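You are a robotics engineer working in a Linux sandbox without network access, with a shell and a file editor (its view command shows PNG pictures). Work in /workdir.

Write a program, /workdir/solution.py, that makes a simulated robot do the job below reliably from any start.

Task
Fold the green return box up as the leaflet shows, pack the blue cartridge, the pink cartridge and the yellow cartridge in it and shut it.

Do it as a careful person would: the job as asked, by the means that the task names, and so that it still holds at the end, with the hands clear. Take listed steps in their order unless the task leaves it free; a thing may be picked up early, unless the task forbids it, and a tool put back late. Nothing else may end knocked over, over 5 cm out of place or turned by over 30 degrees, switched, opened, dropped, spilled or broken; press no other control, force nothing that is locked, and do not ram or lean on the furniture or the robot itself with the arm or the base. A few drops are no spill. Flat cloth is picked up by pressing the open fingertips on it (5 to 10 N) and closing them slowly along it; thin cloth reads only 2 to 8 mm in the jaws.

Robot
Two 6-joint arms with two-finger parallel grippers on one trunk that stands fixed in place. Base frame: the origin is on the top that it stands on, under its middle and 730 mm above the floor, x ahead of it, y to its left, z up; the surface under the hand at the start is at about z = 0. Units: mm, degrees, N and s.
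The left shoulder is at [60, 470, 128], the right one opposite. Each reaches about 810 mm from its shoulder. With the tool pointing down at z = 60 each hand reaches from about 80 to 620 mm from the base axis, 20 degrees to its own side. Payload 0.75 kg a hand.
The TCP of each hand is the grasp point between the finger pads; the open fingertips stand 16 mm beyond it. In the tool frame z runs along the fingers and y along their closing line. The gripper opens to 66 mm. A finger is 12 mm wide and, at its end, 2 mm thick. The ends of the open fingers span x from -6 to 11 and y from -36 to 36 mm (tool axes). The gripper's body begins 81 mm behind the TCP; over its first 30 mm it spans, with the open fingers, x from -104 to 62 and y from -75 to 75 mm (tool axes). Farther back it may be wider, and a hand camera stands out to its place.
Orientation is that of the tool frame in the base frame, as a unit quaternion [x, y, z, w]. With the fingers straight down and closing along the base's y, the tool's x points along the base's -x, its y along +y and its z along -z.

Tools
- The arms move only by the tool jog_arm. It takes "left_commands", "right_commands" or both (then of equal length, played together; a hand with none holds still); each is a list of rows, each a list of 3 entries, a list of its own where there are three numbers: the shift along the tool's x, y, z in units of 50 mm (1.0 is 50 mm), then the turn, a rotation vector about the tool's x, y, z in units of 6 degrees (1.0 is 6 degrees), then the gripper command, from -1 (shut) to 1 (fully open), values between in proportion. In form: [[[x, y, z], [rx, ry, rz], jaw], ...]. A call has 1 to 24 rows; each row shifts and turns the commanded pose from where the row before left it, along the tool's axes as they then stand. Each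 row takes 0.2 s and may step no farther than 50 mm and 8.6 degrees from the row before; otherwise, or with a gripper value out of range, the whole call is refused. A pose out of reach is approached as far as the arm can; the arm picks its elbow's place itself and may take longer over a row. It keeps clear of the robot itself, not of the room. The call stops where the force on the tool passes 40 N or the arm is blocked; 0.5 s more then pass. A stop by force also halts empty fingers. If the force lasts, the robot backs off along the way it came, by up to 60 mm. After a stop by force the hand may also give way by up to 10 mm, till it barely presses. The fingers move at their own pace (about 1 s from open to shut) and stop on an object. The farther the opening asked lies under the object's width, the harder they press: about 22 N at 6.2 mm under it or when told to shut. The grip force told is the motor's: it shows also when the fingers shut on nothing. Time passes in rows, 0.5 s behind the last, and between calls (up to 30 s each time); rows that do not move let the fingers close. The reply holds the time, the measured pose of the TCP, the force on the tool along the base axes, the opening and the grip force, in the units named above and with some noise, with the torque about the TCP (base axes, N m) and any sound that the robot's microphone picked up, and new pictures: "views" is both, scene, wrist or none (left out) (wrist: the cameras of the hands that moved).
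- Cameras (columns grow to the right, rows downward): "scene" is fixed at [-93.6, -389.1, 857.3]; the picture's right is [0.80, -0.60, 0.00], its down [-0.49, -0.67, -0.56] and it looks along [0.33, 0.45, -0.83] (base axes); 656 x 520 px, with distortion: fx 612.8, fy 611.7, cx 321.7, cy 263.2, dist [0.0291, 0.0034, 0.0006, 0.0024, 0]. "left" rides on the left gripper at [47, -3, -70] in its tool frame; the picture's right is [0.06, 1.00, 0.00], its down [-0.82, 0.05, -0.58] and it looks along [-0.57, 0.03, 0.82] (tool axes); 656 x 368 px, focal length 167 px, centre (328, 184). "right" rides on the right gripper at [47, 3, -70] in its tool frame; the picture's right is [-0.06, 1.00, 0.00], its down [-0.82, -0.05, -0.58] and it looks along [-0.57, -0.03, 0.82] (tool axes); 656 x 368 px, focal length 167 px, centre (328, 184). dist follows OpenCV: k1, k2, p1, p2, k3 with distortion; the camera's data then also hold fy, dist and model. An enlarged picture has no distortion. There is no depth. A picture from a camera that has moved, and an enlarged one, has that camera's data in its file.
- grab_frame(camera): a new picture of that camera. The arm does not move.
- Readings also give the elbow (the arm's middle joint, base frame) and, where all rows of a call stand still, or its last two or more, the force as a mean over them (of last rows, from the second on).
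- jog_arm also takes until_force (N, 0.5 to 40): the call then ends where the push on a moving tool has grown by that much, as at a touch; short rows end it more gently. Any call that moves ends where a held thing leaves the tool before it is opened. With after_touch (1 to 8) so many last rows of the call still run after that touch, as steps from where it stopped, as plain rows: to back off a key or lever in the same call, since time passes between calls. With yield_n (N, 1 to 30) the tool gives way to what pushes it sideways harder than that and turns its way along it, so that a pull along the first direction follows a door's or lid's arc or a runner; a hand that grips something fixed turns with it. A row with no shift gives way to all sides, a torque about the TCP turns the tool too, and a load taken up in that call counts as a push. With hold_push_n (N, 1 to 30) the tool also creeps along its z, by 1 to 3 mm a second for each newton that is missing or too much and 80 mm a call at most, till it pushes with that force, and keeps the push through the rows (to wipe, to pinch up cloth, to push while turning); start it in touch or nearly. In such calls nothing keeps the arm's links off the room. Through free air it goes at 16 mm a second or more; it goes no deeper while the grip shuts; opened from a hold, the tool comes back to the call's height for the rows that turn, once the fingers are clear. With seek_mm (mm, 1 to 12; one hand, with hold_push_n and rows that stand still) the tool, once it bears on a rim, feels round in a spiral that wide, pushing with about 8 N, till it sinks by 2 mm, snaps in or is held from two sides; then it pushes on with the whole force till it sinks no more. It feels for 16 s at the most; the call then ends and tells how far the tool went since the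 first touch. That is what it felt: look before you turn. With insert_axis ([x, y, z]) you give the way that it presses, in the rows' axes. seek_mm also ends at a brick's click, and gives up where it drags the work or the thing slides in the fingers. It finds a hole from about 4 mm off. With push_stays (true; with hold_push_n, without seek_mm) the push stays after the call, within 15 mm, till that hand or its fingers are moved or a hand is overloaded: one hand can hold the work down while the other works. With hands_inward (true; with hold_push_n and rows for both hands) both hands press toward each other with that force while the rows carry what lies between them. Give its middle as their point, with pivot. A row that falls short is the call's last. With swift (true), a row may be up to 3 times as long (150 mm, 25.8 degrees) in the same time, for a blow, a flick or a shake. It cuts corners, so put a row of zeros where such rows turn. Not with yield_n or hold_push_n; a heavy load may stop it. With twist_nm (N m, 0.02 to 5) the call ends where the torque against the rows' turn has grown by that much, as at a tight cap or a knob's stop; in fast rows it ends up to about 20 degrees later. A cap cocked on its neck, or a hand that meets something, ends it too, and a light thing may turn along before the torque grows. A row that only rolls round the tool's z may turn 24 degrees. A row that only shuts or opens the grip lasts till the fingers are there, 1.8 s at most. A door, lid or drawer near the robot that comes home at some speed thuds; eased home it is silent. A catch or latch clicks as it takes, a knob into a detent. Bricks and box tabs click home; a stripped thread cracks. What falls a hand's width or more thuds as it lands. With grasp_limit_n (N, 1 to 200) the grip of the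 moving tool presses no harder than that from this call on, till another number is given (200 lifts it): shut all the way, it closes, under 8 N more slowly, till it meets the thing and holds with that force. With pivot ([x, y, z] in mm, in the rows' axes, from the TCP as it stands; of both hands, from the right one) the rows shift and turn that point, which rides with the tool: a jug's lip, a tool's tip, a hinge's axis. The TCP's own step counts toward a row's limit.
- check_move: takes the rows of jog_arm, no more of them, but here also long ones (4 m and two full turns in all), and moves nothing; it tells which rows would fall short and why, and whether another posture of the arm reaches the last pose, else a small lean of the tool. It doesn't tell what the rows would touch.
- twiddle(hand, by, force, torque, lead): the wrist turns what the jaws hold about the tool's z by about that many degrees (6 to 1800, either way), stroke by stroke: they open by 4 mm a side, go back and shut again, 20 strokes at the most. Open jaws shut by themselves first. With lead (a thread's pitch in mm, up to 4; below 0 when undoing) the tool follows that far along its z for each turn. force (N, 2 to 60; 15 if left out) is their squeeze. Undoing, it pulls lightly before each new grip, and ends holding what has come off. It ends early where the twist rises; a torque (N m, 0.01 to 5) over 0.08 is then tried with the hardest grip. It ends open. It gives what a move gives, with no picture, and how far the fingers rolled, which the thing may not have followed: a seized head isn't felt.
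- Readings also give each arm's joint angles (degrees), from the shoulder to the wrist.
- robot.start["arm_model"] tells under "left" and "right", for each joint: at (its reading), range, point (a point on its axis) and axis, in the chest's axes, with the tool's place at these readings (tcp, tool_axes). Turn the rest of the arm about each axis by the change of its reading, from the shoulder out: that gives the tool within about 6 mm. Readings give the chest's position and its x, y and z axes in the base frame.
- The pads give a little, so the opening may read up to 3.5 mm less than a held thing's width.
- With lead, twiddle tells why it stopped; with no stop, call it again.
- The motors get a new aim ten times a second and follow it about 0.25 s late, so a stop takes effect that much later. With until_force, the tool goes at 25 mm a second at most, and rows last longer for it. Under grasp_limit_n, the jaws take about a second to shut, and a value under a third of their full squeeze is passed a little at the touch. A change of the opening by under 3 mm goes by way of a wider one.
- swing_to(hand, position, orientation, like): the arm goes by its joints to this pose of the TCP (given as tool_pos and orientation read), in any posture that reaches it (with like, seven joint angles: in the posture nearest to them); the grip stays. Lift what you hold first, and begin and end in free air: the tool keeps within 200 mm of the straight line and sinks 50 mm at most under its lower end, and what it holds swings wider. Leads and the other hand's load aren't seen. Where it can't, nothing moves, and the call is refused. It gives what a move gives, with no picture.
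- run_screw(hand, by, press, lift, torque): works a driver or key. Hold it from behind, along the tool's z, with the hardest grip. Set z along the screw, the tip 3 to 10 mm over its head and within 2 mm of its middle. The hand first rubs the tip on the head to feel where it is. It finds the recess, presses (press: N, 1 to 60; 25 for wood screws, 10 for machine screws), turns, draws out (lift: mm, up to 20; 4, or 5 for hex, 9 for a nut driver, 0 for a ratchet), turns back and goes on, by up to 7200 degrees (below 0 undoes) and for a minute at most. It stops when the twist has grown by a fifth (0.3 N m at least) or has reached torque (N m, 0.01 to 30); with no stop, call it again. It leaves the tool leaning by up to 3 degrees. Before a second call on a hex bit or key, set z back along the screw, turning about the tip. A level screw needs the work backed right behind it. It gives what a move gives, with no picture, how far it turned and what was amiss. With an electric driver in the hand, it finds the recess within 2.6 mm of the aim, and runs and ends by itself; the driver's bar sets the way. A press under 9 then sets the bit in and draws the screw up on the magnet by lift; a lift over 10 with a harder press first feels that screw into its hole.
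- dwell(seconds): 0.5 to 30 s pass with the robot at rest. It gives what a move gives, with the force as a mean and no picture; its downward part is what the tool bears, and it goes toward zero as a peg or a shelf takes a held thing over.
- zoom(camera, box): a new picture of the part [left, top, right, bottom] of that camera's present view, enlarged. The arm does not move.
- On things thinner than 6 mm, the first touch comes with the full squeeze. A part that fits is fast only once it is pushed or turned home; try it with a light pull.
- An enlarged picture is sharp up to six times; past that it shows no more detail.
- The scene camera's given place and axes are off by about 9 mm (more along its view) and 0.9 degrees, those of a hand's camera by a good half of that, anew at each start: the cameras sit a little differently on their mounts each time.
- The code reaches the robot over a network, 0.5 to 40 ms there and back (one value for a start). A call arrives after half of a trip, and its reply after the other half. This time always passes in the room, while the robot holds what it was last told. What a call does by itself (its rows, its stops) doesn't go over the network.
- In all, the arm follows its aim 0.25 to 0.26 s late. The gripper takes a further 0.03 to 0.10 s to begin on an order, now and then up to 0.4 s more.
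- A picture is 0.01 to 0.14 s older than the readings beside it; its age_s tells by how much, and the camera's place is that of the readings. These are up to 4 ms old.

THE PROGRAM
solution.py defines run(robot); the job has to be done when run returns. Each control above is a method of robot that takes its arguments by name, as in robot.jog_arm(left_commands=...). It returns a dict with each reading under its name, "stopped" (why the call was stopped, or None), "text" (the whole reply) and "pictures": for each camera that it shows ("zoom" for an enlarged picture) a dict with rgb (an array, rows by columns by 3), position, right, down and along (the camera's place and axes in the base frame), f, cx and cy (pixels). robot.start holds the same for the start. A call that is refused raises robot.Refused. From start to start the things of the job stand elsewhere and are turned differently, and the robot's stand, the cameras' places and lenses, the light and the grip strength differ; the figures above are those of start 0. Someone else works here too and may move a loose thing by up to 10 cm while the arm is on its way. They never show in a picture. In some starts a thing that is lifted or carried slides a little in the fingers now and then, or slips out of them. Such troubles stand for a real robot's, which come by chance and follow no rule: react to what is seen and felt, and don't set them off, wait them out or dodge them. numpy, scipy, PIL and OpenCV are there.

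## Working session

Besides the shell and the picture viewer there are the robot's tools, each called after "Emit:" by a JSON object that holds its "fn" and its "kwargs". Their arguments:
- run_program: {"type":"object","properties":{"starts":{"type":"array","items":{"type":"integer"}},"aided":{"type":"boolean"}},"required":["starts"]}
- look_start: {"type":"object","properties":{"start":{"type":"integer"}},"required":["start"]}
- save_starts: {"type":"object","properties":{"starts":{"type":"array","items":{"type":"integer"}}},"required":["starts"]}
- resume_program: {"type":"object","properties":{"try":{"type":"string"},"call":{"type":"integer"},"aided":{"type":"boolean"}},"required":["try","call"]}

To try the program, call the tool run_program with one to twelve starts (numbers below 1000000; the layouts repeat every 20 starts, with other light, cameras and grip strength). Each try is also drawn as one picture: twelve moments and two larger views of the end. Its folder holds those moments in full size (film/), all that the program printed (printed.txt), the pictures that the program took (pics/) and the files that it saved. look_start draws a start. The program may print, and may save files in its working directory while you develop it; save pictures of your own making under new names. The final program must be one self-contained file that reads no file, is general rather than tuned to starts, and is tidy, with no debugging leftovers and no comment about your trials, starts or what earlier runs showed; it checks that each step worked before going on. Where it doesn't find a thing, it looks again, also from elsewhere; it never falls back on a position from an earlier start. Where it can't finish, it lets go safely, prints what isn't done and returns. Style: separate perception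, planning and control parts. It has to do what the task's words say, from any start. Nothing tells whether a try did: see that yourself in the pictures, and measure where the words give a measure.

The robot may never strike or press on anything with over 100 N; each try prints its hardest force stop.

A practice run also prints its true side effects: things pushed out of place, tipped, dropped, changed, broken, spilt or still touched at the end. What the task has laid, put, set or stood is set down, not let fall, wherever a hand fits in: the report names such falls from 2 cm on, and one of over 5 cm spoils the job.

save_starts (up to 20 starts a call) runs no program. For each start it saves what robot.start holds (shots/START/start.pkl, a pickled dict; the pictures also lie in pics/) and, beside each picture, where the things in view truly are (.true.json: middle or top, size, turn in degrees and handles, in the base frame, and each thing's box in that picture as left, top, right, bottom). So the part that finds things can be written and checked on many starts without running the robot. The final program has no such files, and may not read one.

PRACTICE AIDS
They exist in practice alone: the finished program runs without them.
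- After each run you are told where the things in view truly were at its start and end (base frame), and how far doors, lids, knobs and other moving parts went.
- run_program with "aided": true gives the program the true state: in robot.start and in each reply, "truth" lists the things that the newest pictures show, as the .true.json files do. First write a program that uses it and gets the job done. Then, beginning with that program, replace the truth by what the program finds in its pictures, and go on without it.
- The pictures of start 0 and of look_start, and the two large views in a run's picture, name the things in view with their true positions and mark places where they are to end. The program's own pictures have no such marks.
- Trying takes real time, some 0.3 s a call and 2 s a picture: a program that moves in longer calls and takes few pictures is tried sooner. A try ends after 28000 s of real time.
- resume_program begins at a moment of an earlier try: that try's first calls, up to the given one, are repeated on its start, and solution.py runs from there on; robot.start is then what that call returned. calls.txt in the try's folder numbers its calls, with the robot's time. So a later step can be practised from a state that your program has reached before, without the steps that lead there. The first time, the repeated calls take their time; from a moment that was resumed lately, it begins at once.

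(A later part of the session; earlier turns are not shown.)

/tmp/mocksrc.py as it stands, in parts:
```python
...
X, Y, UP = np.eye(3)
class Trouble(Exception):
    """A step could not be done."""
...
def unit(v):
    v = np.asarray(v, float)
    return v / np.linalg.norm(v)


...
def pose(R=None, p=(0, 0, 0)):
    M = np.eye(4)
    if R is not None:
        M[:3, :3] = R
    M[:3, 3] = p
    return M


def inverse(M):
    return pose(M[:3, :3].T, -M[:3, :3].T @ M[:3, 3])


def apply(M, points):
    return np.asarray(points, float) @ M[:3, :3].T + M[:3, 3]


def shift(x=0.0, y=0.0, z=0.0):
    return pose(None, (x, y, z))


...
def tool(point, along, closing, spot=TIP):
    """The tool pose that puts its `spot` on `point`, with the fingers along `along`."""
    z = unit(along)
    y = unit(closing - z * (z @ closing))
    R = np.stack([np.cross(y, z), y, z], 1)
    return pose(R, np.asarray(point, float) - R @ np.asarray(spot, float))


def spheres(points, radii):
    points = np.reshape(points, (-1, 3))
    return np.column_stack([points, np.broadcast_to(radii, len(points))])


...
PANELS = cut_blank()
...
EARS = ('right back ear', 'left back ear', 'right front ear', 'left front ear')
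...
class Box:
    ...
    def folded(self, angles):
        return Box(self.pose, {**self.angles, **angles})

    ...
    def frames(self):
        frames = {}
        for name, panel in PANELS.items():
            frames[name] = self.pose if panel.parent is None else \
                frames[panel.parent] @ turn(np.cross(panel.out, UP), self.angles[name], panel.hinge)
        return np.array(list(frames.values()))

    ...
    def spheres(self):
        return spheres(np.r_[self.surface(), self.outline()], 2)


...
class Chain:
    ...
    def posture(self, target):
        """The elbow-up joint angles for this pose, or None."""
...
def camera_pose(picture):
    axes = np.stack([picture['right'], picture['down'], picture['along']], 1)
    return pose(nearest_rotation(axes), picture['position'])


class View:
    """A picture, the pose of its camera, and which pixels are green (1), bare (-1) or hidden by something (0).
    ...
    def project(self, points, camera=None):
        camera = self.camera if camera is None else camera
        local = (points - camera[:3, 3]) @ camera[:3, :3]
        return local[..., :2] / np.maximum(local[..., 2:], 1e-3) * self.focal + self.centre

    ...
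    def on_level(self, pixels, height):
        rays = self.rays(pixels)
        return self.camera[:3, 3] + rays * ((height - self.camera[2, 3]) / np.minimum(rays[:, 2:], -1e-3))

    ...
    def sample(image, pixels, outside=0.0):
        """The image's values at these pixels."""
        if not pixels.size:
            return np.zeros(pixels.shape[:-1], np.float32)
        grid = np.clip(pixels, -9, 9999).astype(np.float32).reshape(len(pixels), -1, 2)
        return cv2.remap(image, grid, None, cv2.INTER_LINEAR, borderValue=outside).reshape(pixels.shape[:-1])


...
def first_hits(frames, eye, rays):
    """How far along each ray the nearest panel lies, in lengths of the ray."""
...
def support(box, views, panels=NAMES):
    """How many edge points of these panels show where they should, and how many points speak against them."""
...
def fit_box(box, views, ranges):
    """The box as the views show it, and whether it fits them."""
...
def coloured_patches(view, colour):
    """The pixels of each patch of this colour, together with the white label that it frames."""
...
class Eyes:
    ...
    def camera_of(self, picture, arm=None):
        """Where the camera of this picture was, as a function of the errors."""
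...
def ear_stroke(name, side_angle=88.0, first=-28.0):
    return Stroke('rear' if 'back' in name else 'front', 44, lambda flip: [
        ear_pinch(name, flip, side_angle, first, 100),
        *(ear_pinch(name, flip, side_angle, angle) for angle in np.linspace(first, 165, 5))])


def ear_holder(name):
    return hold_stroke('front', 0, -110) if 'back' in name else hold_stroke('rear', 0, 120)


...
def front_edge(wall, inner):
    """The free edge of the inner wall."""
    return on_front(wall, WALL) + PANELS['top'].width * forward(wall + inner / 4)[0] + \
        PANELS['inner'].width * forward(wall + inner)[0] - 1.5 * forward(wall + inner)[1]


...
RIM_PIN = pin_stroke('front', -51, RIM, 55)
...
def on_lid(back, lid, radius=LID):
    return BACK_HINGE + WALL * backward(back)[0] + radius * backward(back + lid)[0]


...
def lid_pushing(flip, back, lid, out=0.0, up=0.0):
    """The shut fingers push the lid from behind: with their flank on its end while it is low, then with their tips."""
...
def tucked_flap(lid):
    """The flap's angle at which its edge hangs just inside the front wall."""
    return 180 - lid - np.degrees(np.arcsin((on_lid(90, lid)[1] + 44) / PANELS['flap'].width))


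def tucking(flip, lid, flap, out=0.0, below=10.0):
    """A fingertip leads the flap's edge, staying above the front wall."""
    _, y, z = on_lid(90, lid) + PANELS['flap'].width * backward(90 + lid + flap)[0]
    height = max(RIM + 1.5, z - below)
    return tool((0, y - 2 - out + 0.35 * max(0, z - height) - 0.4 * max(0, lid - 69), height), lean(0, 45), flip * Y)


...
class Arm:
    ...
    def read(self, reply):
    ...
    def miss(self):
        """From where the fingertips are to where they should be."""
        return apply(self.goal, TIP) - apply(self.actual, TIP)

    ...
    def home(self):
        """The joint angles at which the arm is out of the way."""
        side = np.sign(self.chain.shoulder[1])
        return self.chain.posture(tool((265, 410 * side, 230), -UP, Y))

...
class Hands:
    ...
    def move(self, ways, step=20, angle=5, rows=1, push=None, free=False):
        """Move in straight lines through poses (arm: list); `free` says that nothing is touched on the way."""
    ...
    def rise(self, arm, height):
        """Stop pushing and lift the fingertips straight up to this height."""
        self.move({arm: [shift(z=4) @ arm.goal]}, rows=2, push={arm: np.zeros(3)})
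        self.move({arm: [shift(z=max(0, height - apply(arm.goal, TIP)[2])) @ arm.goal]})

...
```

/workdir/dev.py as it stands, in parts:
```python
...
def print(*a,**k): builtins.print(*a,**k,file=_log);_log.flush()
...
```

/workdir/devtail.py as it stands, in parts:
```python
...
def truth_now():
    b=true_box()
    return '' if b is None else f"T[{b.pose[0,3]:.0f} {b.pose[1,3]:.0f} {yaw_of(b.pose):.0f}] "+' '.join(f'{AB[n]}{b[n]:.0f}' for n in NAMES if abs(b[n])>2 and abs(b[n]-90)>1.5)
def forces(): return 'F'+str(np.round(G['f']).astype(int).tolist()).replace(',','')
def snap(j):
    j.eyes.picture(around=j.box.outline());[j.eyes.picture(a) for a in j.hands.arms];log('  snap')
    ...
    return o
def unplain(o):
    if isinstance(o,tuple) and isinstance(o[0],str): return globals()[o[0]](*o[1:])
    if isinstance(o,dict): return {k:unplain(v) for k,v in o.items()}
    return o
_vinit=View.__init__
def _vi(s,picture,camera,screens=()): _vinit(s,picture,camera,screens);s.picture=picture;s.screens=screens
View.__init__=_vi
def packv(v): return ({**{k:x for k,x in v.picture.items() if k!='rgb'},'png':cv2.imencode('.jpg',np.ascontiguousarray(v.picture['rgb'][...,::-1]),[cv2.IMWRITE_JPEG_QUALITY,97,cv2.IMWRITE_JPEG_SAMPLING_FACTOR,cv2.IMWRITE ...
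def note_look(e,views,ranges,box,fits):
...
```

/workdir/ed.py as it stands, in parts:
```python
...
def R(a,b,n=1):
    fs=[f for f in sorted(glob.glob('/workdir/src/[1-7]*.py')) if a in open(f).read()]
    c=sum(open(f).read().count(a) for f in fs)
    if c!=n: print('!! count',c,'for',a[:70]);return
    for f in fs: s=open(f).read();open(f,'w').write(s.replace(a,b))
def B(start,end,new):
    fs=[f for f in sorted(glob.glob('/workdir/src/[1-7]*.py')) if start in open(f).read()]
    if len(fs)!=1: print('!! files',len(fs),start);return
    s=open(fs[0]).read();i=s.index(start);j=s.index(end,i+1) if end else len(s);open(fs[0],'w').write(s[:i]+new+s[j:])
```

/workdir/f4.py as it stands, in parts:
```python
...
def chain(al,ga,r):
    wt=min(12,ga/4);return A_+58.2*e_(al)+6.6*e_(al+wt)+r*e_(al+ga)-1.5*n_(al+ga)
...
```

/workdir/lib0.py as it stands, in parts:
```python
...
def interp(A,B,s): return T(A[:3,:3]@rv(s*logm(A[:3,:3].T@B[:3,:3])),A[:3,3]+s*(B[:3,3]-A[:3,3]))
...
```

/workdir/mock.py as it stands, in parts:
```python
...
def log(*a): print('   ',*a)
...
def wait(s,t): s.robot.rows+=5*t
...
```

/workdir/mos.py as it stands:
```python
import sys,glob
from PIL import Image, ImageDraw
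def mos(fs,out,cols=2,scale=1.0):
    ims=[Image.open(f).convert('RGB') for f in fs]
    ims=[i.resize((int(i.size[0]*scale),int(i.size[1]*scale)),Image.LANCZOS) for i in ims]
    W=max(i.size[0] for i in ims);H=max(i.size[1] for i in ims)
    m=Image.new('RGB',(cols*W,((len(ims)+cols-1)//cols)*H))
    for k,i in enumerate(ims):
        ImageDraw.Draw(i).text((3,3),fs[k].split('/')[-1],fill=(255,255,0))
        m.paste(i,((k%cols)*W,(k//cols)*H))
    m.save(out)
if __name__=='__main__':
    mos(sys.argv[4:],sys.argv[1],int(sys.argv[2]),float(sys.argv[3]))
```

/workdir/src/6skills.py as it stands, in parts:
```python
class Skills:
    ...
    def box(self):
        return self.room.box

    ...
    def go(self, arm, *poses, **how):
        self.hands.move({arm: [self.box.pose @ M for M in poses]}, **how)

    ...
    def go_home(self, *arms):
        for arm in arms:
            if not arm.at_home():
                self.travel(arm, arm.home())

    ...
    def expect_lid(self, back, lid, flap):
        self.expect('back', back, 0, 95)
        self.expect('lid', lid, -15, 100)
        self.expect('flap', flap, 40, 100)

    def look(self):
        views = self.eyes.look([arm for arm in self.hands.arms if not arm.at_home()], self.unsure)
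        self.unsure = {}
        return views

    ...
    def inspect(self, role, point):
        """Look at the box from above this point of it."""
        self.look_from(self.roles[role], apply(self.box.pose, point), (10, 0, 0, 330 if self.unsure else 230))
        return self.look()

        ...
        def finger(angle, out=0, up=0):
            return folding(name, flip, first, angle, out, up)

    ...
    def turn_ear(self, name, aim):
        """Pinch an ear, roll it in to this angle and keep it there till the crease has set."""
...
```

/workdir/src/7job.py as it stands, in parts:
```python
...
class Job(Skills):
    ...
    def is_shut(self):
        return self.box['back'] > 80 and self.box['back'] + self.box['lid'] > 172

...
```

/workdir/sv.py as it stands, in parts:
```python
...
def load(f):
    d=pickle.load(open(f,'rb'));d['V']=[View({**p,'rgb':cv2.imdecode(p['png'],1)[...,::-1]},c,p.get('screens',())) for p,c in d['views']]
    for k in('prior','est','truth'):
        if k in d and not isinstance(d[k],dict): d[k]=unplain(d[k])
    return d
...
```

```bash
cd /workdir; ls runs/071_start3/pics | tail -40 | tr '\n' ' '; grep -a CK runs/071_start3/log.txt | cut -c1-60
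```

```text
930_right.json 930_right.png 932_zoom.json 932_zoom.png 933_left.json 933_left.png 934_right.json 934_right.png 936_right.json 936_right.png 942_right.json 942_right.png 959_right.json 959_right.png 961_zoom.json 961_zoom.png 962_left.json 962_left.png 963_right.json 963_right.png 966_right.json 966_right.png 968_right.json 968_right.png 987_right.json 987_right.png 989_zoom.json 989_zoom.png 990_left.json 990_left.png 991_right.json 991_right.png 994_zoom.json 994_zoom.png 995_left.json 995_left.png 998_zoom.json 998_zoom.png 999_left.json 999_left.png #32 CK0 find the things clock 70 real 103 T[143 134 -21] 
#198 CK1 lay the blank ready clock 337 real 477 T[215 57 -5]
#315 CK2 fold the side walls up clock 513 real 732 T[217 60 
#474 CK3 turn the ears in clock 736 real 1069 T[222 56 4] RF
#581 CK4 roll the front wall over the ears clock 888 real 13
#596 CK5 lock the front wall clock 904 real 1331 T[223 54 4]
#783 CK6 fold the lid's wings and flap in clock 1168 real 17
#842 CK7 raise the back wall clock 1265 real 1851 T[205 -30 
#931 CK8 pack the cartridges clock 1368 real 1995 T[205 -30 
```

```bash
cd /workdir && python - <<'E'
import pickle,glob,re
for s in (2,3,4,5,7,9,11,12,13,14):
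    o=[]
    for k in (3,4,5,6):
        try: S=pickle.load(open(f'runs/071_start{s}/ck{k}.pk','rb'))
        except Exception as e: continue
        T=S['G']['truth'];o.append('%.0f/%.0f'%(T['green return box right back ear']['now'],T['green return box left back ear']['now']))
        if k==3: a=S['room']['box'][2];o.append('est %.0f/%.0f'%(a['right back ear'],a['left back ear']));o.append('sides %.0f/%.0f'%(T['green return box right side']['now'],T['green return box left side']['now']) if 'green return box right side' in T else '')
    print(s,o)
E
grep -a -E " ear (right|left) back" runs/071_start{3,13,4,5}/log.txt | cut -c1-170; grep -a -A40 CK6 runs/071_start13/log.txt | cut -c1-170 | head -24
```

```text
2 ['93/93', 'est 94/95', 'sides 88/89', '93/92', '93/92', '93/92']
3 ['92/92', 'est 93/93', 'sides 88/87', '91/92', '91/92', '91/91']
4 ['92/93', 'est 91/93', 'sides 88/88', '92/92', '92/92', '92/92']
5 ['93/93', 'est 94/90', 'sides 88/90', '93/91', '93/91', '93/91']
7 ['93/93', 'est 94/95', 'sides 87/92', '92/92', '92/92', '92/92']
9 ['92/94', 'est 92/93', 'sides 89/90', '91/92', '91/92', '91/92']
11 ['91/93', 'est 91/96', 'sides 88/88', '91/92', '91/92', '91/92']
12 ['91/93', 'est 91/95', 'sides 89/89', '91/92', '91/92', '91/92']
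13 ['92/92', 'est 93/94', 'sides 89/90', '92/92', '92/92', '92/91']
14 ['93/93', 'est 96/94', 'sides 88/90', '92/92', '92/92', '92/92']
runs/071_start3/log.txt:#340 ear right back ear 164 2.4 [ 0.8 -2.4  0.4] T[217 63 -4] RS86 RBE157 RFE-16 LS86 LBE-12 LFE-12
runs/071_start3/log.txt:#371 ear left back ear 164 3.1 [-2.1  0.2  0.7] T[218 67 -4] RS88 RBE92 RFE-16 LS81 LBE156 LFE-12
runs/071_start13/log.txt:#358 ear right back ear 164 2.7 [ 2.5 -0.1 -0.3] T[233 55 -1] RS88 RBE159 RFE-15 LBE-21 LFE-22
runs/071_start13/log.txt:#391 ear left back ear 164 2.2 [-4.3 -3.4 -1.1] T[234 57 -1] RS88 RBE92 RFE-15 LBE157 LFE-21
runs/071_start4/log.txt:#360 ear right back ear 164 2.6 [-1.3 -5.8 -1.1] T[229 54 -4] RS85 RBE160 RFE-36 LS88 LBE-16 LFE-16
runs/071_start4/log.txt:#392 ear left back ear 164 2.7 [-3.6 -2.  -0.5] T[230 56 -4] RBE92 RFE-36 LS87 LBE158 LFE-16
runs/071_start5/log.txt:#355 ear right back ear 164 2.6 [ 0.6 -2.5 -3.6] T[232 54 -1] RS85 RBE160 RFE-26 LBE-18 LFE-18
runs/071_start5/log.txt:#385 ear left back ear 164 2.5 [-3.8 -2.8 -2. ] T[234 56 -1] RS88 RBE93 RFE-26 LS88 LBE157 LFE-18
#785 CK6 fold the lid's wings and flap in clock 1180 real 1700 T[223 -57 0] LF68 RLW94 RBE92 LLW94
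#789   look2 563/232 d[-0.8 1.1 -0.1] 
#795   look3 683/297 d[-1.1 1.2 -0.1] 
#810 lifted 2.1 [-1.5 -2.4 -3.6] T[224 -55 0] WT94 IW86 L10 LF54 RLW94 RBE92 LLW94
#817   look3 615/320 d[-0.5 1.5 -0.3] WT87/94 BW20/-0 L1/2 LF61/61
#823   look3 794/202 d[-0.7 2.0 -0.0] WT84/94
#828   look3 783/213 d[-0.8 1.9 -0.0] FW81/90 WT82/94
#840 pushed [-1.5 -1.5 -2.6] T[228 -62 -2] WT94 IW85 BW18 L69 LF66 RLW94 RBE92 LLW94
#845   look3 566/227 d[-0.2 3.0 -0.0] FW82/90 WT80/94 BW25/18 L33/35 LF65/66
#847 CK7 raise the back wall clock 1281 real 1862 T[229 -61 -2] WT94 IW85 BW18 L35 LF66 RLW94 RBE94 LLW93
#851   look3 747/186 d[-1.0 2.2 0.1] WT78/94
#854   cart blue 0.9 [ 418. -245.] 16.0 d [0.3 1.5] -0.6
#856   cart blue 0.8 [ 419. -245.] 16.0 d [0.6 1.4] -0.4
#873   cart blue 0.8 [181. -50.] 16.0 d [-4.2  2.2] -0.6
#877   look3 737/175 d[-1.1 1.9 -0.0] WT75/94
#879   cart pink 0.9 [446. -62.] 16.0 d [-2.2  0.2] 0.1
#885   cart pink 0.8 [446. -61.] 16.0 d [-2.1  0.6] 0.1
#902   cart pink 0.9 [273. -55.] 16.0 d [-1.8  2.8] -0.0
#906   look3 703/247 d[-1.2 1.3 -0.0] WT71/94
#908   cart yellow 0.9 [ 423. -151.] 16.0 d [-0.6  1.4] -0.6
#913   cart yellow 0.8 [ 424. -150.] 16.0 d [-0.5  1.8] 0.1
#928   cart yellow 0.8 [230. -52.] 16.0 d [-2.3  1.5] -0.6
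#932   look3 678/283 d[-1.2 1.0 -0.0] WT69/94
#932   cart blue 0.9 [181. -49.] 16.0 d [-2.6  4.1] -0.5
```

```bash
cd /workdir && ls runs/071_start8/film | head -20; ls runs/071_start8/*.png; python mos.py v/a.png 3 0.7 shots/8/pics/*scene.png shots/8/pics/*right.png $(ls runs/071_start8/film/*.png | tail -1); grep -a -A1 pushed runs/071_start*/log.txt | grep -a look | cut -c1-130
```

```text
00_0s.png
01_17s.png
02_58s.png
03_83s.png
04_102s.png
05_121s.png
06_156s.png
07_206s.png
08_262s.png
09_327s.png
10_367s.png
11_390s.png
runs/071_start8/film.png
runs/071_start11/log.txt-#745   look3 649/294 d[-2.9 5.3 -0.2] FW81/90 WT79/93 BW42/18 L3/1 LF63/63
runs/071_start12/log.txt-#781   look3 631/282 d[1.8 2.5 -0.0] WT85/94 BW43/-0 L1/1 LF66/66
runs/071_start13/log.txt-#845   look3 566/227 d[-0.2 3.0 -0.0] FW82/90 WT80/94 BW25/18 L33/35 LF65/66
runs/071_start14/log.txt-#839   look3 531/227 d[1.8 -2.0 0.0] WT84/93 BW43/-0 L-1/1 LF73/65
runs/071_start2/log.txt-#781   look3 498/266 d[-7.0 -1.3 -0.1] WT83/92 BW44/90 L1/1 LF65/64
runs/071_start3/log.txt-#840   look3 573/214 d[2.9 -0.2 -0.1] WT85/94 BW41/17 L6/9 LF62/62
runs/071_start4/log.txt-#803   look3 714/197 d[4.4 4.4 1.1] IW92/85 BW45/90 L-0/1 LF67/67
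runs/071_start5/log.txt-#789   look3 713/302 d[2.8 0.7 0.1] WT66/94 BW42/20 L4/1 LF65/67
runs/071_start7/log.txt-#772   look3 646/201 d[1.3 -0.9 0.3] WT86/94 BW43/89 L1/1 LF67/67
runs/071_start9/log.txt-#777   look3 708/232 d[2.4 -0.1 -0.4] BW44/90 L-0/1 LF67/66
```

View /workdir/v/a.png

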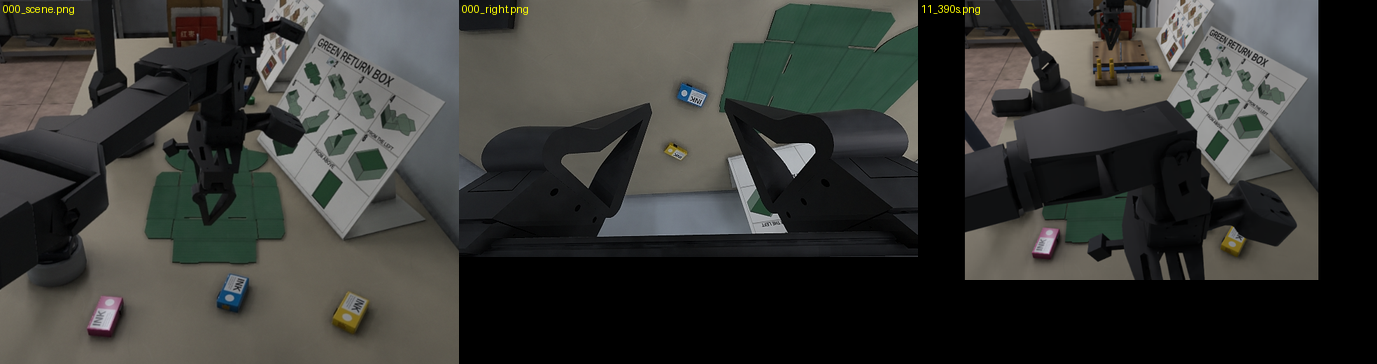

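```bash
cd /workdir && cat ed.py && cat > e1.py <<'E'
exec(open('/workdir/ed.py').read())
# vision
R('''    The screens are spheres that stand for the dark arms."""

    def __init__(self, picture, camera, screens=()):''','''    The screens are spheres that stand for the dark arms; the bare top is taken to be at least as bright as `light`."""

    def __init__(self, picture, camera, screens=(), light=0.0):''')
R('''        bright = np.percentile(value[tint < 0.08], 85) if (tint < 0.08).any() else 128
''','''        self.bright = max(light, np.percentile(np.append(value[tint < 0.08], light), 85))
''')
R('''            if depth > 150:''','''            if depth > 100:''')
R('''        covered = (self.green < 0) & ((value < dark * bright) | (blue > 1.15 * red) | (self.rgb.min(2) < 0.45 * value))
''','''        covered = (self.green < 0) & ((value < dark * self.bright) | (blue > 1.15 * red) |
                                      (self.rgb.min(2) < 0.45 * value))
''')
R('''def carried_by(name):''','''def cover(box, view, pitch=12):
    """How much more green than bare top the box covers in the view, in squares of `pitch` mm."""
    eye = view.camera[:3, 3]
    toward = apply(box.pose, (0, 50, 40)) - eye
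    across = np.linalg.svd([toward])[2][1:]
    rays = toward + np.mgrid[-240:241:pitch, -240:241:pitch].reshape(2, -1).T @ across
    return view.sample(view.kind, view.project(eye + rays[np.isfinite(first_hits(box.frames(), eye, rays))])).sum()


def carried_by(name):''')
R('''        return found - 0.4 * missing - 0.04 * sum(abs(option[name] - box[name]) for name in ranges)
''','''        covered = sum(cover(option, view) for view in views) if len(ranges) > 1 else 0
        return found - 0.4 * missing + covered - 0.04 * sum(abs(option[name] - box[name]) for name in ranges)
''')
R('''if name in ranges or box[name]})
    found, missing = support(box, views)
    return box, found > 60 and found > 0.7 * missing
''','''if name in ranges or box[name] not in (0, 90)})
    scores = [support(box, [view]) for view in views]
    return box, any(found > 60 and found > ratio * missing
                    for (found, missing), ratio in [(np.sum(scores, 0), 0.7), *product(scores, [2])])
''')
R('''        self.places, self.shots = [], []
''','''        self.places, self.shots = [], []
        self.light = {name: 0.85 * View(picture, camera_pose(picture)).bright
                      for name, picture in robot.start['pictures'].items()}
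''')
R('''self.camera_of(picture, arm)(self.errors), screens)''','''self.camera_of(picture, arm)(self.errors), screens,
                    self.light[arm.hand if arm else 'scene'])''')
R('''    def begin_batch(self):''','''    def shows_contents(self, views):
        """Whether any cartridge's colour shows within the box."""
        spots = [apply(inverse(self.room.box.pose), view.on_level(pixels, 15).mean(0))
                 for view in views for colour in COLOURS for pixels in coloured_patches(view, colour)]
        return any(abs(x) < 80 and abs(y) < 60 for x, y, _ in spots)

    def begin_batch(self):''')
E
python e1.py && sed -i 's/def _vi(s,picture,camera,screens=()): _vinit(s,picture,camera,screens);s.picture=picture;s.screens=screens/def _vi(s,picture,camera,screens=(),light=0): _vinit(s,picture,camera,screens,light);s.picture=picture;s.screens=screens;s.light=light/; s/"screens":v.screens}/"screens":v.screens,"light":v.light}/' devtail.py && sed -i "s/c,p.get('screens',()))/c,p.get('screens',()),p.get('light',LIGHT(f,p)))/; s/^def unplain/def LIGHT(f,p):\n    st=pickle.load(open('shots\/%d\/start.pkl'%(int(f.split('_start')[1].split('\/')[0].split('_')[0])%20),'rb'))['pictures'];q=st['left' if p['f']<200 else 'scene'];return 0.85*View(q,camera_pose(q)).bright\ndef unplain/" sv.py && cat > t10.py <<'E'
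import sys,time;sys.argv=['x'];exec(open('sv.py').read().split("if __name__")[0])
for s in range(20):
    st=pickle.load(open(f'shots/{s}/start.pkl','rb'))['pictures'];print(s,[int(View(q,camera_pose(q)).bright) for q in st.values()],end='; ')
print()
fs=sorted(glob.glob('runs/071_start8/look*.pk'))[-6:]+[f'runs/071_start2/look0{n}.pk' for n in (891,904,909)]+[sorted(glob.glob(f'runs/071_start{s}/look*.pk'))[-1] for s in (4,9,14)]+['runs/071_start13/look0845.pk']+sorted(glob.glob('runs/071_start3/look*.pk'))[-5:]
for f in fs:
    d=load(f);t0=time.time();b,ok=fit_box(d['prior'],d['V'],d['ranges']);t=d['truth'];e=inverse(t.pose)@b.pose
    print(f[9:],ok,[tuple(int(x) for x in support(b,[v])) for v in d['V']],[int(v.bright) for v in d['V']],e[:2,3].round(1),' '.join(f"{n}{b[n]:.0f}/{d['est'][n]:.0f}/{t[n]:.0f}" for n in d['ranges']),round(time.time()-t0,1))
E
python t10.py
```

```text
import glob,sys
def R(a,b,n=1):
    fs=[f for f in sorted(glob.glob('/workdir/src/[1-7]*.py')) if a in open(f).read()]
    c=sum(open(f).read().count(a) for f in fs)
    if c!=n: print('!! count',c,'for',a[:70]);return
    for f in fs: s=open(f).read();open(f,'w').write(s.replace(a,b))
def B(start,end,new):
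    fs=[f for f in sorted(glob.glob('/workdir/src/[1-7]*.py')) if start in open(f).read()]
    if len(fs)!=1: print('!! files',len(fs),start);return
    s=open(fs[0]).read();i=s.index(start);j=s.index(end,i+1) if end else len(s);open(fs[0],'w').write(s[:i]+new+s[j:])
0 [141, 135, 129]; 1 [134, 116, 138]; 2 [123, 110, 133]; 3 [154, 115, 151]; 4 [135, 132, 125]; 5 [130, 126, 138]; 6 [133, 115, 157]; 7 [151, 123, 137]; 8 [121, 113, 135]; 9 [158, 160, 160]; 10 [146, 128, 186]; 11 [134, 122, 139]; 12 [130, 110, 134]; 13 [116, 122, 136]; 14 [100, 123, 129]; 15 [167, 159, 200]; 16 [155, 146, 132]; 17 [142, 118, 136]; 18 [173, 142, 166]; 19 [130, 119, 133]; 
start8/look0193.pk True [(17, 37), (250, 6)] [125, 120] [ 6.9 -1.3]  0.2
start8/look0197.pk True [(3, 34), (209, 13)] [128, 121] [ 6.9 -2.2]  0.1
start8/look0205.pk True [(16, 36), (251, 6)] [125, 118] [ 6.7 -1.3]  0.2
start8/look0209.pk True [(4, 34), (209, 11)] [128, 126] [ 6.7 -2.4]  0.2
start8/look0217.pk True [(16, 37), (250, 6)] [125, 115] [ 7.  -1.2]  0.2
start8/look0221.pk True [(4, 34), (208, 11)] [128, 124] [ 7.  -2.3]  0.2
start2/look0891.pk False [(145, 116), (59, 217), (74, 78)] [123, 141, 114] [-8.1 -1.8] lid58/59/57 flap65/65/64 0.8
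start2/look0904.pk False [(37, 470), (148, 301)] [124, 134] [-16.7  30.3] lid67/83/31 flap63/78/64 0.7
start2/look0909.pk True [(274, 182), (235, 247)] [148, 113] [-5.5 -3.1] back48/93/48 lid31/83/31 flap99/78/64 8.7
start4/look0939.pk True [(210, 190), (259, 113)] [116, 111] [5.  3.7] back88/88/88 lid89/89/95 flap82/86/85 9.3
start9/look0905.pk True [(236, 250), (335, 188)] [154, 139] [3.2 0.3] back88/88/88 lid91/91/95 flap74/74/85 9.2
start14/look0960.pk True [(189, 234), (221, 143)] [97, 125] [ 1.6 -1.5] back89/89/88 lid85/84/95 flap58/58/85 8.6
start13/look0845.pk True [(358, 139), (99, 43), (101, 37)] [100, 118, 127] [-0.2  2.9] back25/25/18 lid33/33/35 flap65/65/66 11.8
start3/look0992.pk True [(270, 280), (84, 205)] [143, 128] [2.3 6. ]  0.4
start3/look0997.pk True [(318, 126), (107, 191), (87, 105)] [143, 138, 128] [2.2 0.6]  0.5
start3/look1015.pk False [(44, 389), (0, 415), (9, 116)] [155, 128, 128] [ 5.8 48.8] lid67/51/56 flap54/59/55 0.7
start3/look1028.pk False [(100, 427), (95, 696)] [155, 135] [ 4.4 65.2] lid34/64/51 flap42/61/55 0.7
start3/look1036.pk False [(99, 408), (95, 705)] [155, 131] [ 4.2 65.1] lid35/63/51 flap42/61/55 0.7
```

```bash
cd /workdir && cat > e2.py <<'E'
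exec(open('/workdir/ed.py').read())
# home
R('''def plan_route(arm, goal, opening, obstacles):''','''def choose_home(chain, eye):
    """The joint angles at which an arm is out of the way and does not hide the work from a camera at `eye`."""
    sights = np.array([unit(spot - eye) for spot in product(range(80, 380, 40), range(-200, 330, 50), [10])])

    def hides(q):
        parts = chain.spheres(q, 66)
        return (np.linalg.norm(np.cross(sights[:, None], parts[:, :3] - eye), axis=2) < parts[:, 3] + 8).any(1).mean()

    near, far = (chain.posture(tool((x, y * np.sign(chain.shoulder[1]), 230), -UP, Y))
                 for x, y in ((265, 410), (190, 600)))
    return far if hides(far) < hides(near) - 0.2 else near


def plan_route(arm, goal, opening, obstacles):''')
B('''    def home(self):''','''    def at_home''','')
R('arm.home()','arm.home',2)
R('self.home())','self.home)')
R('''        self.offsets = np.zeros(6)
        self.opening = 66.0''','''        self.home = choose_home(self.chain, np.array(start['pictures']['scene']['position']))
        self.offsets = np.zeros(6)
        self.opening = 66.0''')
# brake
R('''    return front_edge(0, inner) - 10 * radial - 4 * normal
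''','''    return np.maximum(front_edge(0, inner) - 10 * radial - 4 * normal, (0, -np.inf, 5))
''')
# ears
R('''        stroke, holding = ear_stroke(name, min(self.box[side], 88), self.box[name]), ear_holder(name)
''','''        stroke = ear_stroke(name, min(self.box[side], 88), self.box[name])
        holding = RIM_PIN if self.box['front'] > 80 else ear_holder(name)
''')
R('''            self.hands.wait(6)
            self.go(arm, *map(pinch''','''            self.hands.wait(10)
            self.go(arm, *map(pinch''')
R('(164, 97, 89)','(170, 98, 91)')
R('''        self.look()
        self.hands.rise(holder, 120)

    def pack(self):''','''        self.look()
        self.hands.rise(holder, 120)
        if self.box['back'] < 32:
            for name in EARS[:2]:
                self.turn_ear(name, 176)
            raise Trouble('the back wall has not come up')

    def pack(self):''')
# tuck
B('def tucked_flap(lid):','def tucking(','''def tucked_flap(lid):
    """The flap's angle at which its edge hangs inside the front wall, steeply enough to slide off a finger."""
    edge = np.interp(lid, (56, 72), (-30, -43))
    return 180 - lid - np.degrees(np.arcsin((on_lid(90, lid)[1] - edge) / PANELS['flap'].width))


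''')
B('''        self.room.box, self.unsure = self.box.folded({'back': 90}), {}''','''        self.hands.move({guide: [shift(*self.box.pose[:3, :3] @ way)''','''        if arm.miss[2] < -9:
            raise Trouble('the lid does not come down')
        flap = min(self.box['flap'], 68)
        self.go(guide, tucking(way, 54, flap, 25, 16), tucking(way, 54, flap, 8, 16))
        self.go(guide, *(tucking(way, 54, angle, 0, below) for angle, below in
                         np.linspace((flap, 16), (tucked_flap(54), 9), 6)), step=6)
        log('swept', guide.miss, arm.miss, forces(), truth_now())  # DEV
        for lids in np.linspace(56, 77, 7)[1:].reshape(3, 2):
            self.hands.move({guide: [self.box.pose @ tucking(way, lid, tucked_flap(lid)) for lid in lids],
                             arm: [self.box.pose @ lid_pushing(flip, 90, lid) for lid in lids]}, step=6)
            log('tuck', lids, guide.miss, arm.miss, forces(), truth_now())  # DEV
            if arm.miss[2] < -9: snap(self)  # DEV
        if arm.miss[2] < -11:
            self.go(arm, lid_pushing(flip, 90, 56), lid_pushing(flip, 90, 40), step=8)
            raise Trouble('the flap has not gone in')
        self.expect_lid(88, 92, 86)
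''')
R("out=0.0, below=10.0):","out=0.0, below=9.0):")
B('''        self.inspect('front', (0, -40, 50))
        if not self.is_shut():''','''        self.go_home(*self.hands.arms)


def run''','''        views = self.inspect('front', (0, -40, 50))
        if not self.is_shut() or self.eyes.shows_contents(views):
            raise Trouble('the lid has not stayed shut')
''')
R('tries=6','tries=8')
E
python e2.py && grep -n "self.home\|\.home" src/*.py && sed -n '/    def tuck/,/after a mishap/p' src/6skills.py && sed -n '/def shut/,$p' src/7job.py | head -16; cat mock.py | head -50
```

```text
src/2model.py:199:        self.home = pose(nearest_rotation(np.array(model['tool_axes']).T), model['tcp'] + chest)
src/2model.py:211:        return pose(R, p) @ self.home, points, axes
src/2model.py:242:        q[5] = np.arctan2(roll[1, 0] - roll[0, 1], roll[0, 0] + roll[1, 1]) * np.sign(self.axes[5] @ self.home[:3, 2])
src/4plan.py:372:    routes += [[start, *first, arm.home, *last, goal] for first, last in product(detours(start)[:3], detours(goal)[:3])]
src/5hands.py:9:        self.home = choose_home(self.chain, np.array(start['pictures']['scene']['position']))
src/5hands.py:61:        return np.abs(self.q + self.offsets - self.home).max() < 0.08
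src/6skills.py:33:                self.travel(arm, arm.home)
    def tuck(self, arm, flip, guide):
        """Lower the lid while the guiding fingertip leads the flap in behind the front wall."""
        way = np.sign((inverse(self.box.pose) @ guide.goal)[1, 1])
        self.hands.move({guide: [shift(z=2) @ guide.goal]}, rows=2, push={guide: np.zeros(3)})
        self.hands.move({guide: [guide.goal @ shift(z=-60)]})
        self.go(arm, lid_pushing(flip, 90, 56), step=4, push={arm: -4 * UP})
        log('lowered', arm.miss, forces(), truth_now())  # DEV
        if arm.miss[2] < -9:
            raise Trouble('the lid does not come down')
        flap = min(self.box['flap'], 68)
        self.go(guide, tucking(way, 54, flap, 25, 16), tucking(way, 54, flap, 8, 16))
        self.go(guide, *(tucking(way, 54, angle, 0, below) for angle, below in
                         np.linspace((flap, 16), (tucked_flap(54), 9), 6)), step=6)
        log('swept', guide.miss, arm.miss, forces(), truth_now())  # DEV
        for lids in np.linspace(56, 77, 7)[1:].reshape(3, 2):
            self.hands.move({guide: [self.box.pose @ tucking(way, lid, tucked_flap(lid)) for lid in lids],
                             arm: [self.box.pose @ lid_pushing(flip, 90, lid) for lid in lids]}, step=6)
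            log('tuck', lids, guide.miss, arm.miss, forces(), truth_now())  # DEV
            if arm.miss[2] < -9: snap(self)  # DEV
        if arm.miss[2] < -11:
            self.go(arm, lid_pushing(flip, 90, 56), lid_pushing(flip, 90, 40), step=8)
            raise Trouble('the flap has not gone in')
        self.expect_lid(88, 92, 86)
        self.hands.move({guide: [shift(*self.box.pose[:3, :3] @ way) @ guide.goal for way in ((0, -25, 8), (0, -60, 30))]})
        self.go(arm, *(lid_pushing(flip, 90, lid) for lid in np.linspace(77, 90, 8)), step=8)
        self.hands.press(arm, 8, 8)
        log('shut', arm.tip_heights(), truth_now())  # DEV
        self.hands.wait(8)
        self.hands.rise(arm, 190)

    # ---- after a mishap
    def shut(self):
        if not self.is_shut():
            self.tuck(*self.push_lid(52))
        self.go_home(*self.hands.arms)
        self.expect_lid(self.box['back'], self.box['lid'], self.box['flap'])
        views = self.inspect('front', (0, -40, 50))
        if not self.is_shut() or self.eyes.shows_contents(views):
            raise Trouble('the lid has not stayed shut')
        self.go_home(*self.hands.arms)


def run(robot):
    job = Job(robot)
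    steps_left = job.steps()
    try:
        while steps_left:
import pickle,json,glob,time,sys,traceback
src=''.join(l for f in sorted(glob.glob('src/[1-7]*.py')) for l in open(f) if '# DEV' not in l or 'TROUBLE' in l)
open('/tmp/mocksrc.py','w').write(src);exec(compile(src,'/tmp/mocksrc.py','exec'))
np.set_printoptions(precision=0,suppress=True,linewidth=200)
Chain.COMPLIANCE=Chain.COMPLIANCE*0;Chain.FRICTION=Chain.FRICTION*1e-3;Chain.FRICTION_PER_NM=Chain.FRICTION*0
def log(*a): print('   ',*a)
def where(): return '<'.join(f'{f.name}:{f.lineno}' for f in traceback.extract_tb(sys.exc_info()[2])[::-1][:5])
class Rb:
    Refused=KeyError
    def __init__(s,st): s.start=st;s.rows=0;s.calls=0;s.pics=0
def send(s,commands,**o):
    s.robot.calls+=1;s.robot.rows+=len(next(iter(commands.values())))+2.5
    for a,p in commands.items():
        a.command=a.reading=p[-1];a.measured=a.q.copy();a.squeeze=9
        a.width=a.opening if a.opening else (37 if any(f.name=='carry' for f in traceback.extract_stack()) else 2)
def wait(s,t): s.robot.rows+=5*t
Hands.send=send;Hands.wait=wait
def press(s,a,f,t=0): a.push=-f*UP;s.clicks+=f==28;s.clicks+=f==28;s.robot.rows+=12;return True
Hands.press=press
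def look(s,arms,r=None): s.robot.pics+=1+len(arms);return []
Eyes.look=look
def view(s,*a,**k): s.robot.pics+=1
Eyes.view=view;Eyes.find_all=lambda s,v:None;Eyes.find_cartridge=lambda s,c,v,t:True;Eyes.shoot=lambda s,a=None:view(s) or True;Eyes.end_batch=lambda s:True
_c=Skills.carry
def carry(s,c,p,t=0): _c(s,c,p,t);O.append(f'{c[0]}{s.room.cartridges[c].pose[:2,3]}' if not s.room.packed(c) else c[0])
Skills.carry=carry
_d=Skills.drag
_t=Skills.tow
def wrapd(f,n):
    def g(s,p):
        r=f(s,p);b=s.box.pose
        if r: O.append(f'{n}{b[:2,3]}{yaw_of(b):.0f}')
        return r
    return g
drag=wrapd(_d,'drag');Skills.tow=wrapd(_t,'tow')
Skills.drag=drag
_l=Skills.look_from
def lf(s,*a):
    r=_l(s,*a)
    if not r: O.append('x'+a[0].hand[0])
    return r
Skills.look_from=lf
for s in sys.argv[1:]:
    T={t['name']:t for f in glob.glob(f'shots/{s}/pics/*.true.json') for t in json.load(open(f))['things']}
    st=pickle.load(open(f'shots/{s}/start.pkl','rb'));t0=time.time();rb=Rb(st);j=Job(rb);O=[]
    t=T['green return box'];j.room.box=Box(planar(*t['centre'][:2],t['yaw']))
    j.room.leaflet=find_leaflet([View(p,camera_pose(p)) for p in st['pictures'].values()])
    for c in COLOURS: t=T[c+' cartridge'];j.room.cartridges[c]=Cartridge(planar(*t['centre'][:2],t['yaw']),CARTRIDGE)
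    for i,(n,f) in enumerate(j.steps()):
        try: j.attempt(f,2)
```

```bash
cd /workdir && (timeout 500 python mock.py 8 16 2>&1 | cut -c1-250 & timeout 500 python mock.py 18 19 2>&1 | cut -c1-250; wait); ./build "TRIES=dict(tries=4)"
```

```text
18 xr |0 b[ 420. -105.] p[ 420. -175.] y[ 420. -245.] drag[230.  55.]-8 drag[230.  55.]-0 xr |1 |2 |3 |4 |5 tow[220. -55.]-0 |6 |7 b p y |8 |9 sim 1101s calls 427 pics 222 cpu 12
19 xr |0 p[ 420. -245.] drag[230.  55.]-0 xr |1 |2 |3 b[ 420. -315.] |4 |5 tow[220. -55.]-0 |6 |7 b p y |8 |9 sim 1058s calls 407 pics 213 cpu 10
8 |0 b[420. -70.] drag[230.  55.]0 xr |1 |2 |3 |4 |5 p[ 420. -245.] tow[220. -55.]0 |6 |7 b p y |8 |9 sim 1109s calls 408 pics 214 cpu 11
16 xr |0 p[385. 350.] y[ 420. -105.] drag[230.  55.]-0 xr |1 |2 |3 |4 |5 tow[220. -55.]-0 |6 |7 b p y |8 |9 sim 1082s calls 409 pics 212 cpu 12
```

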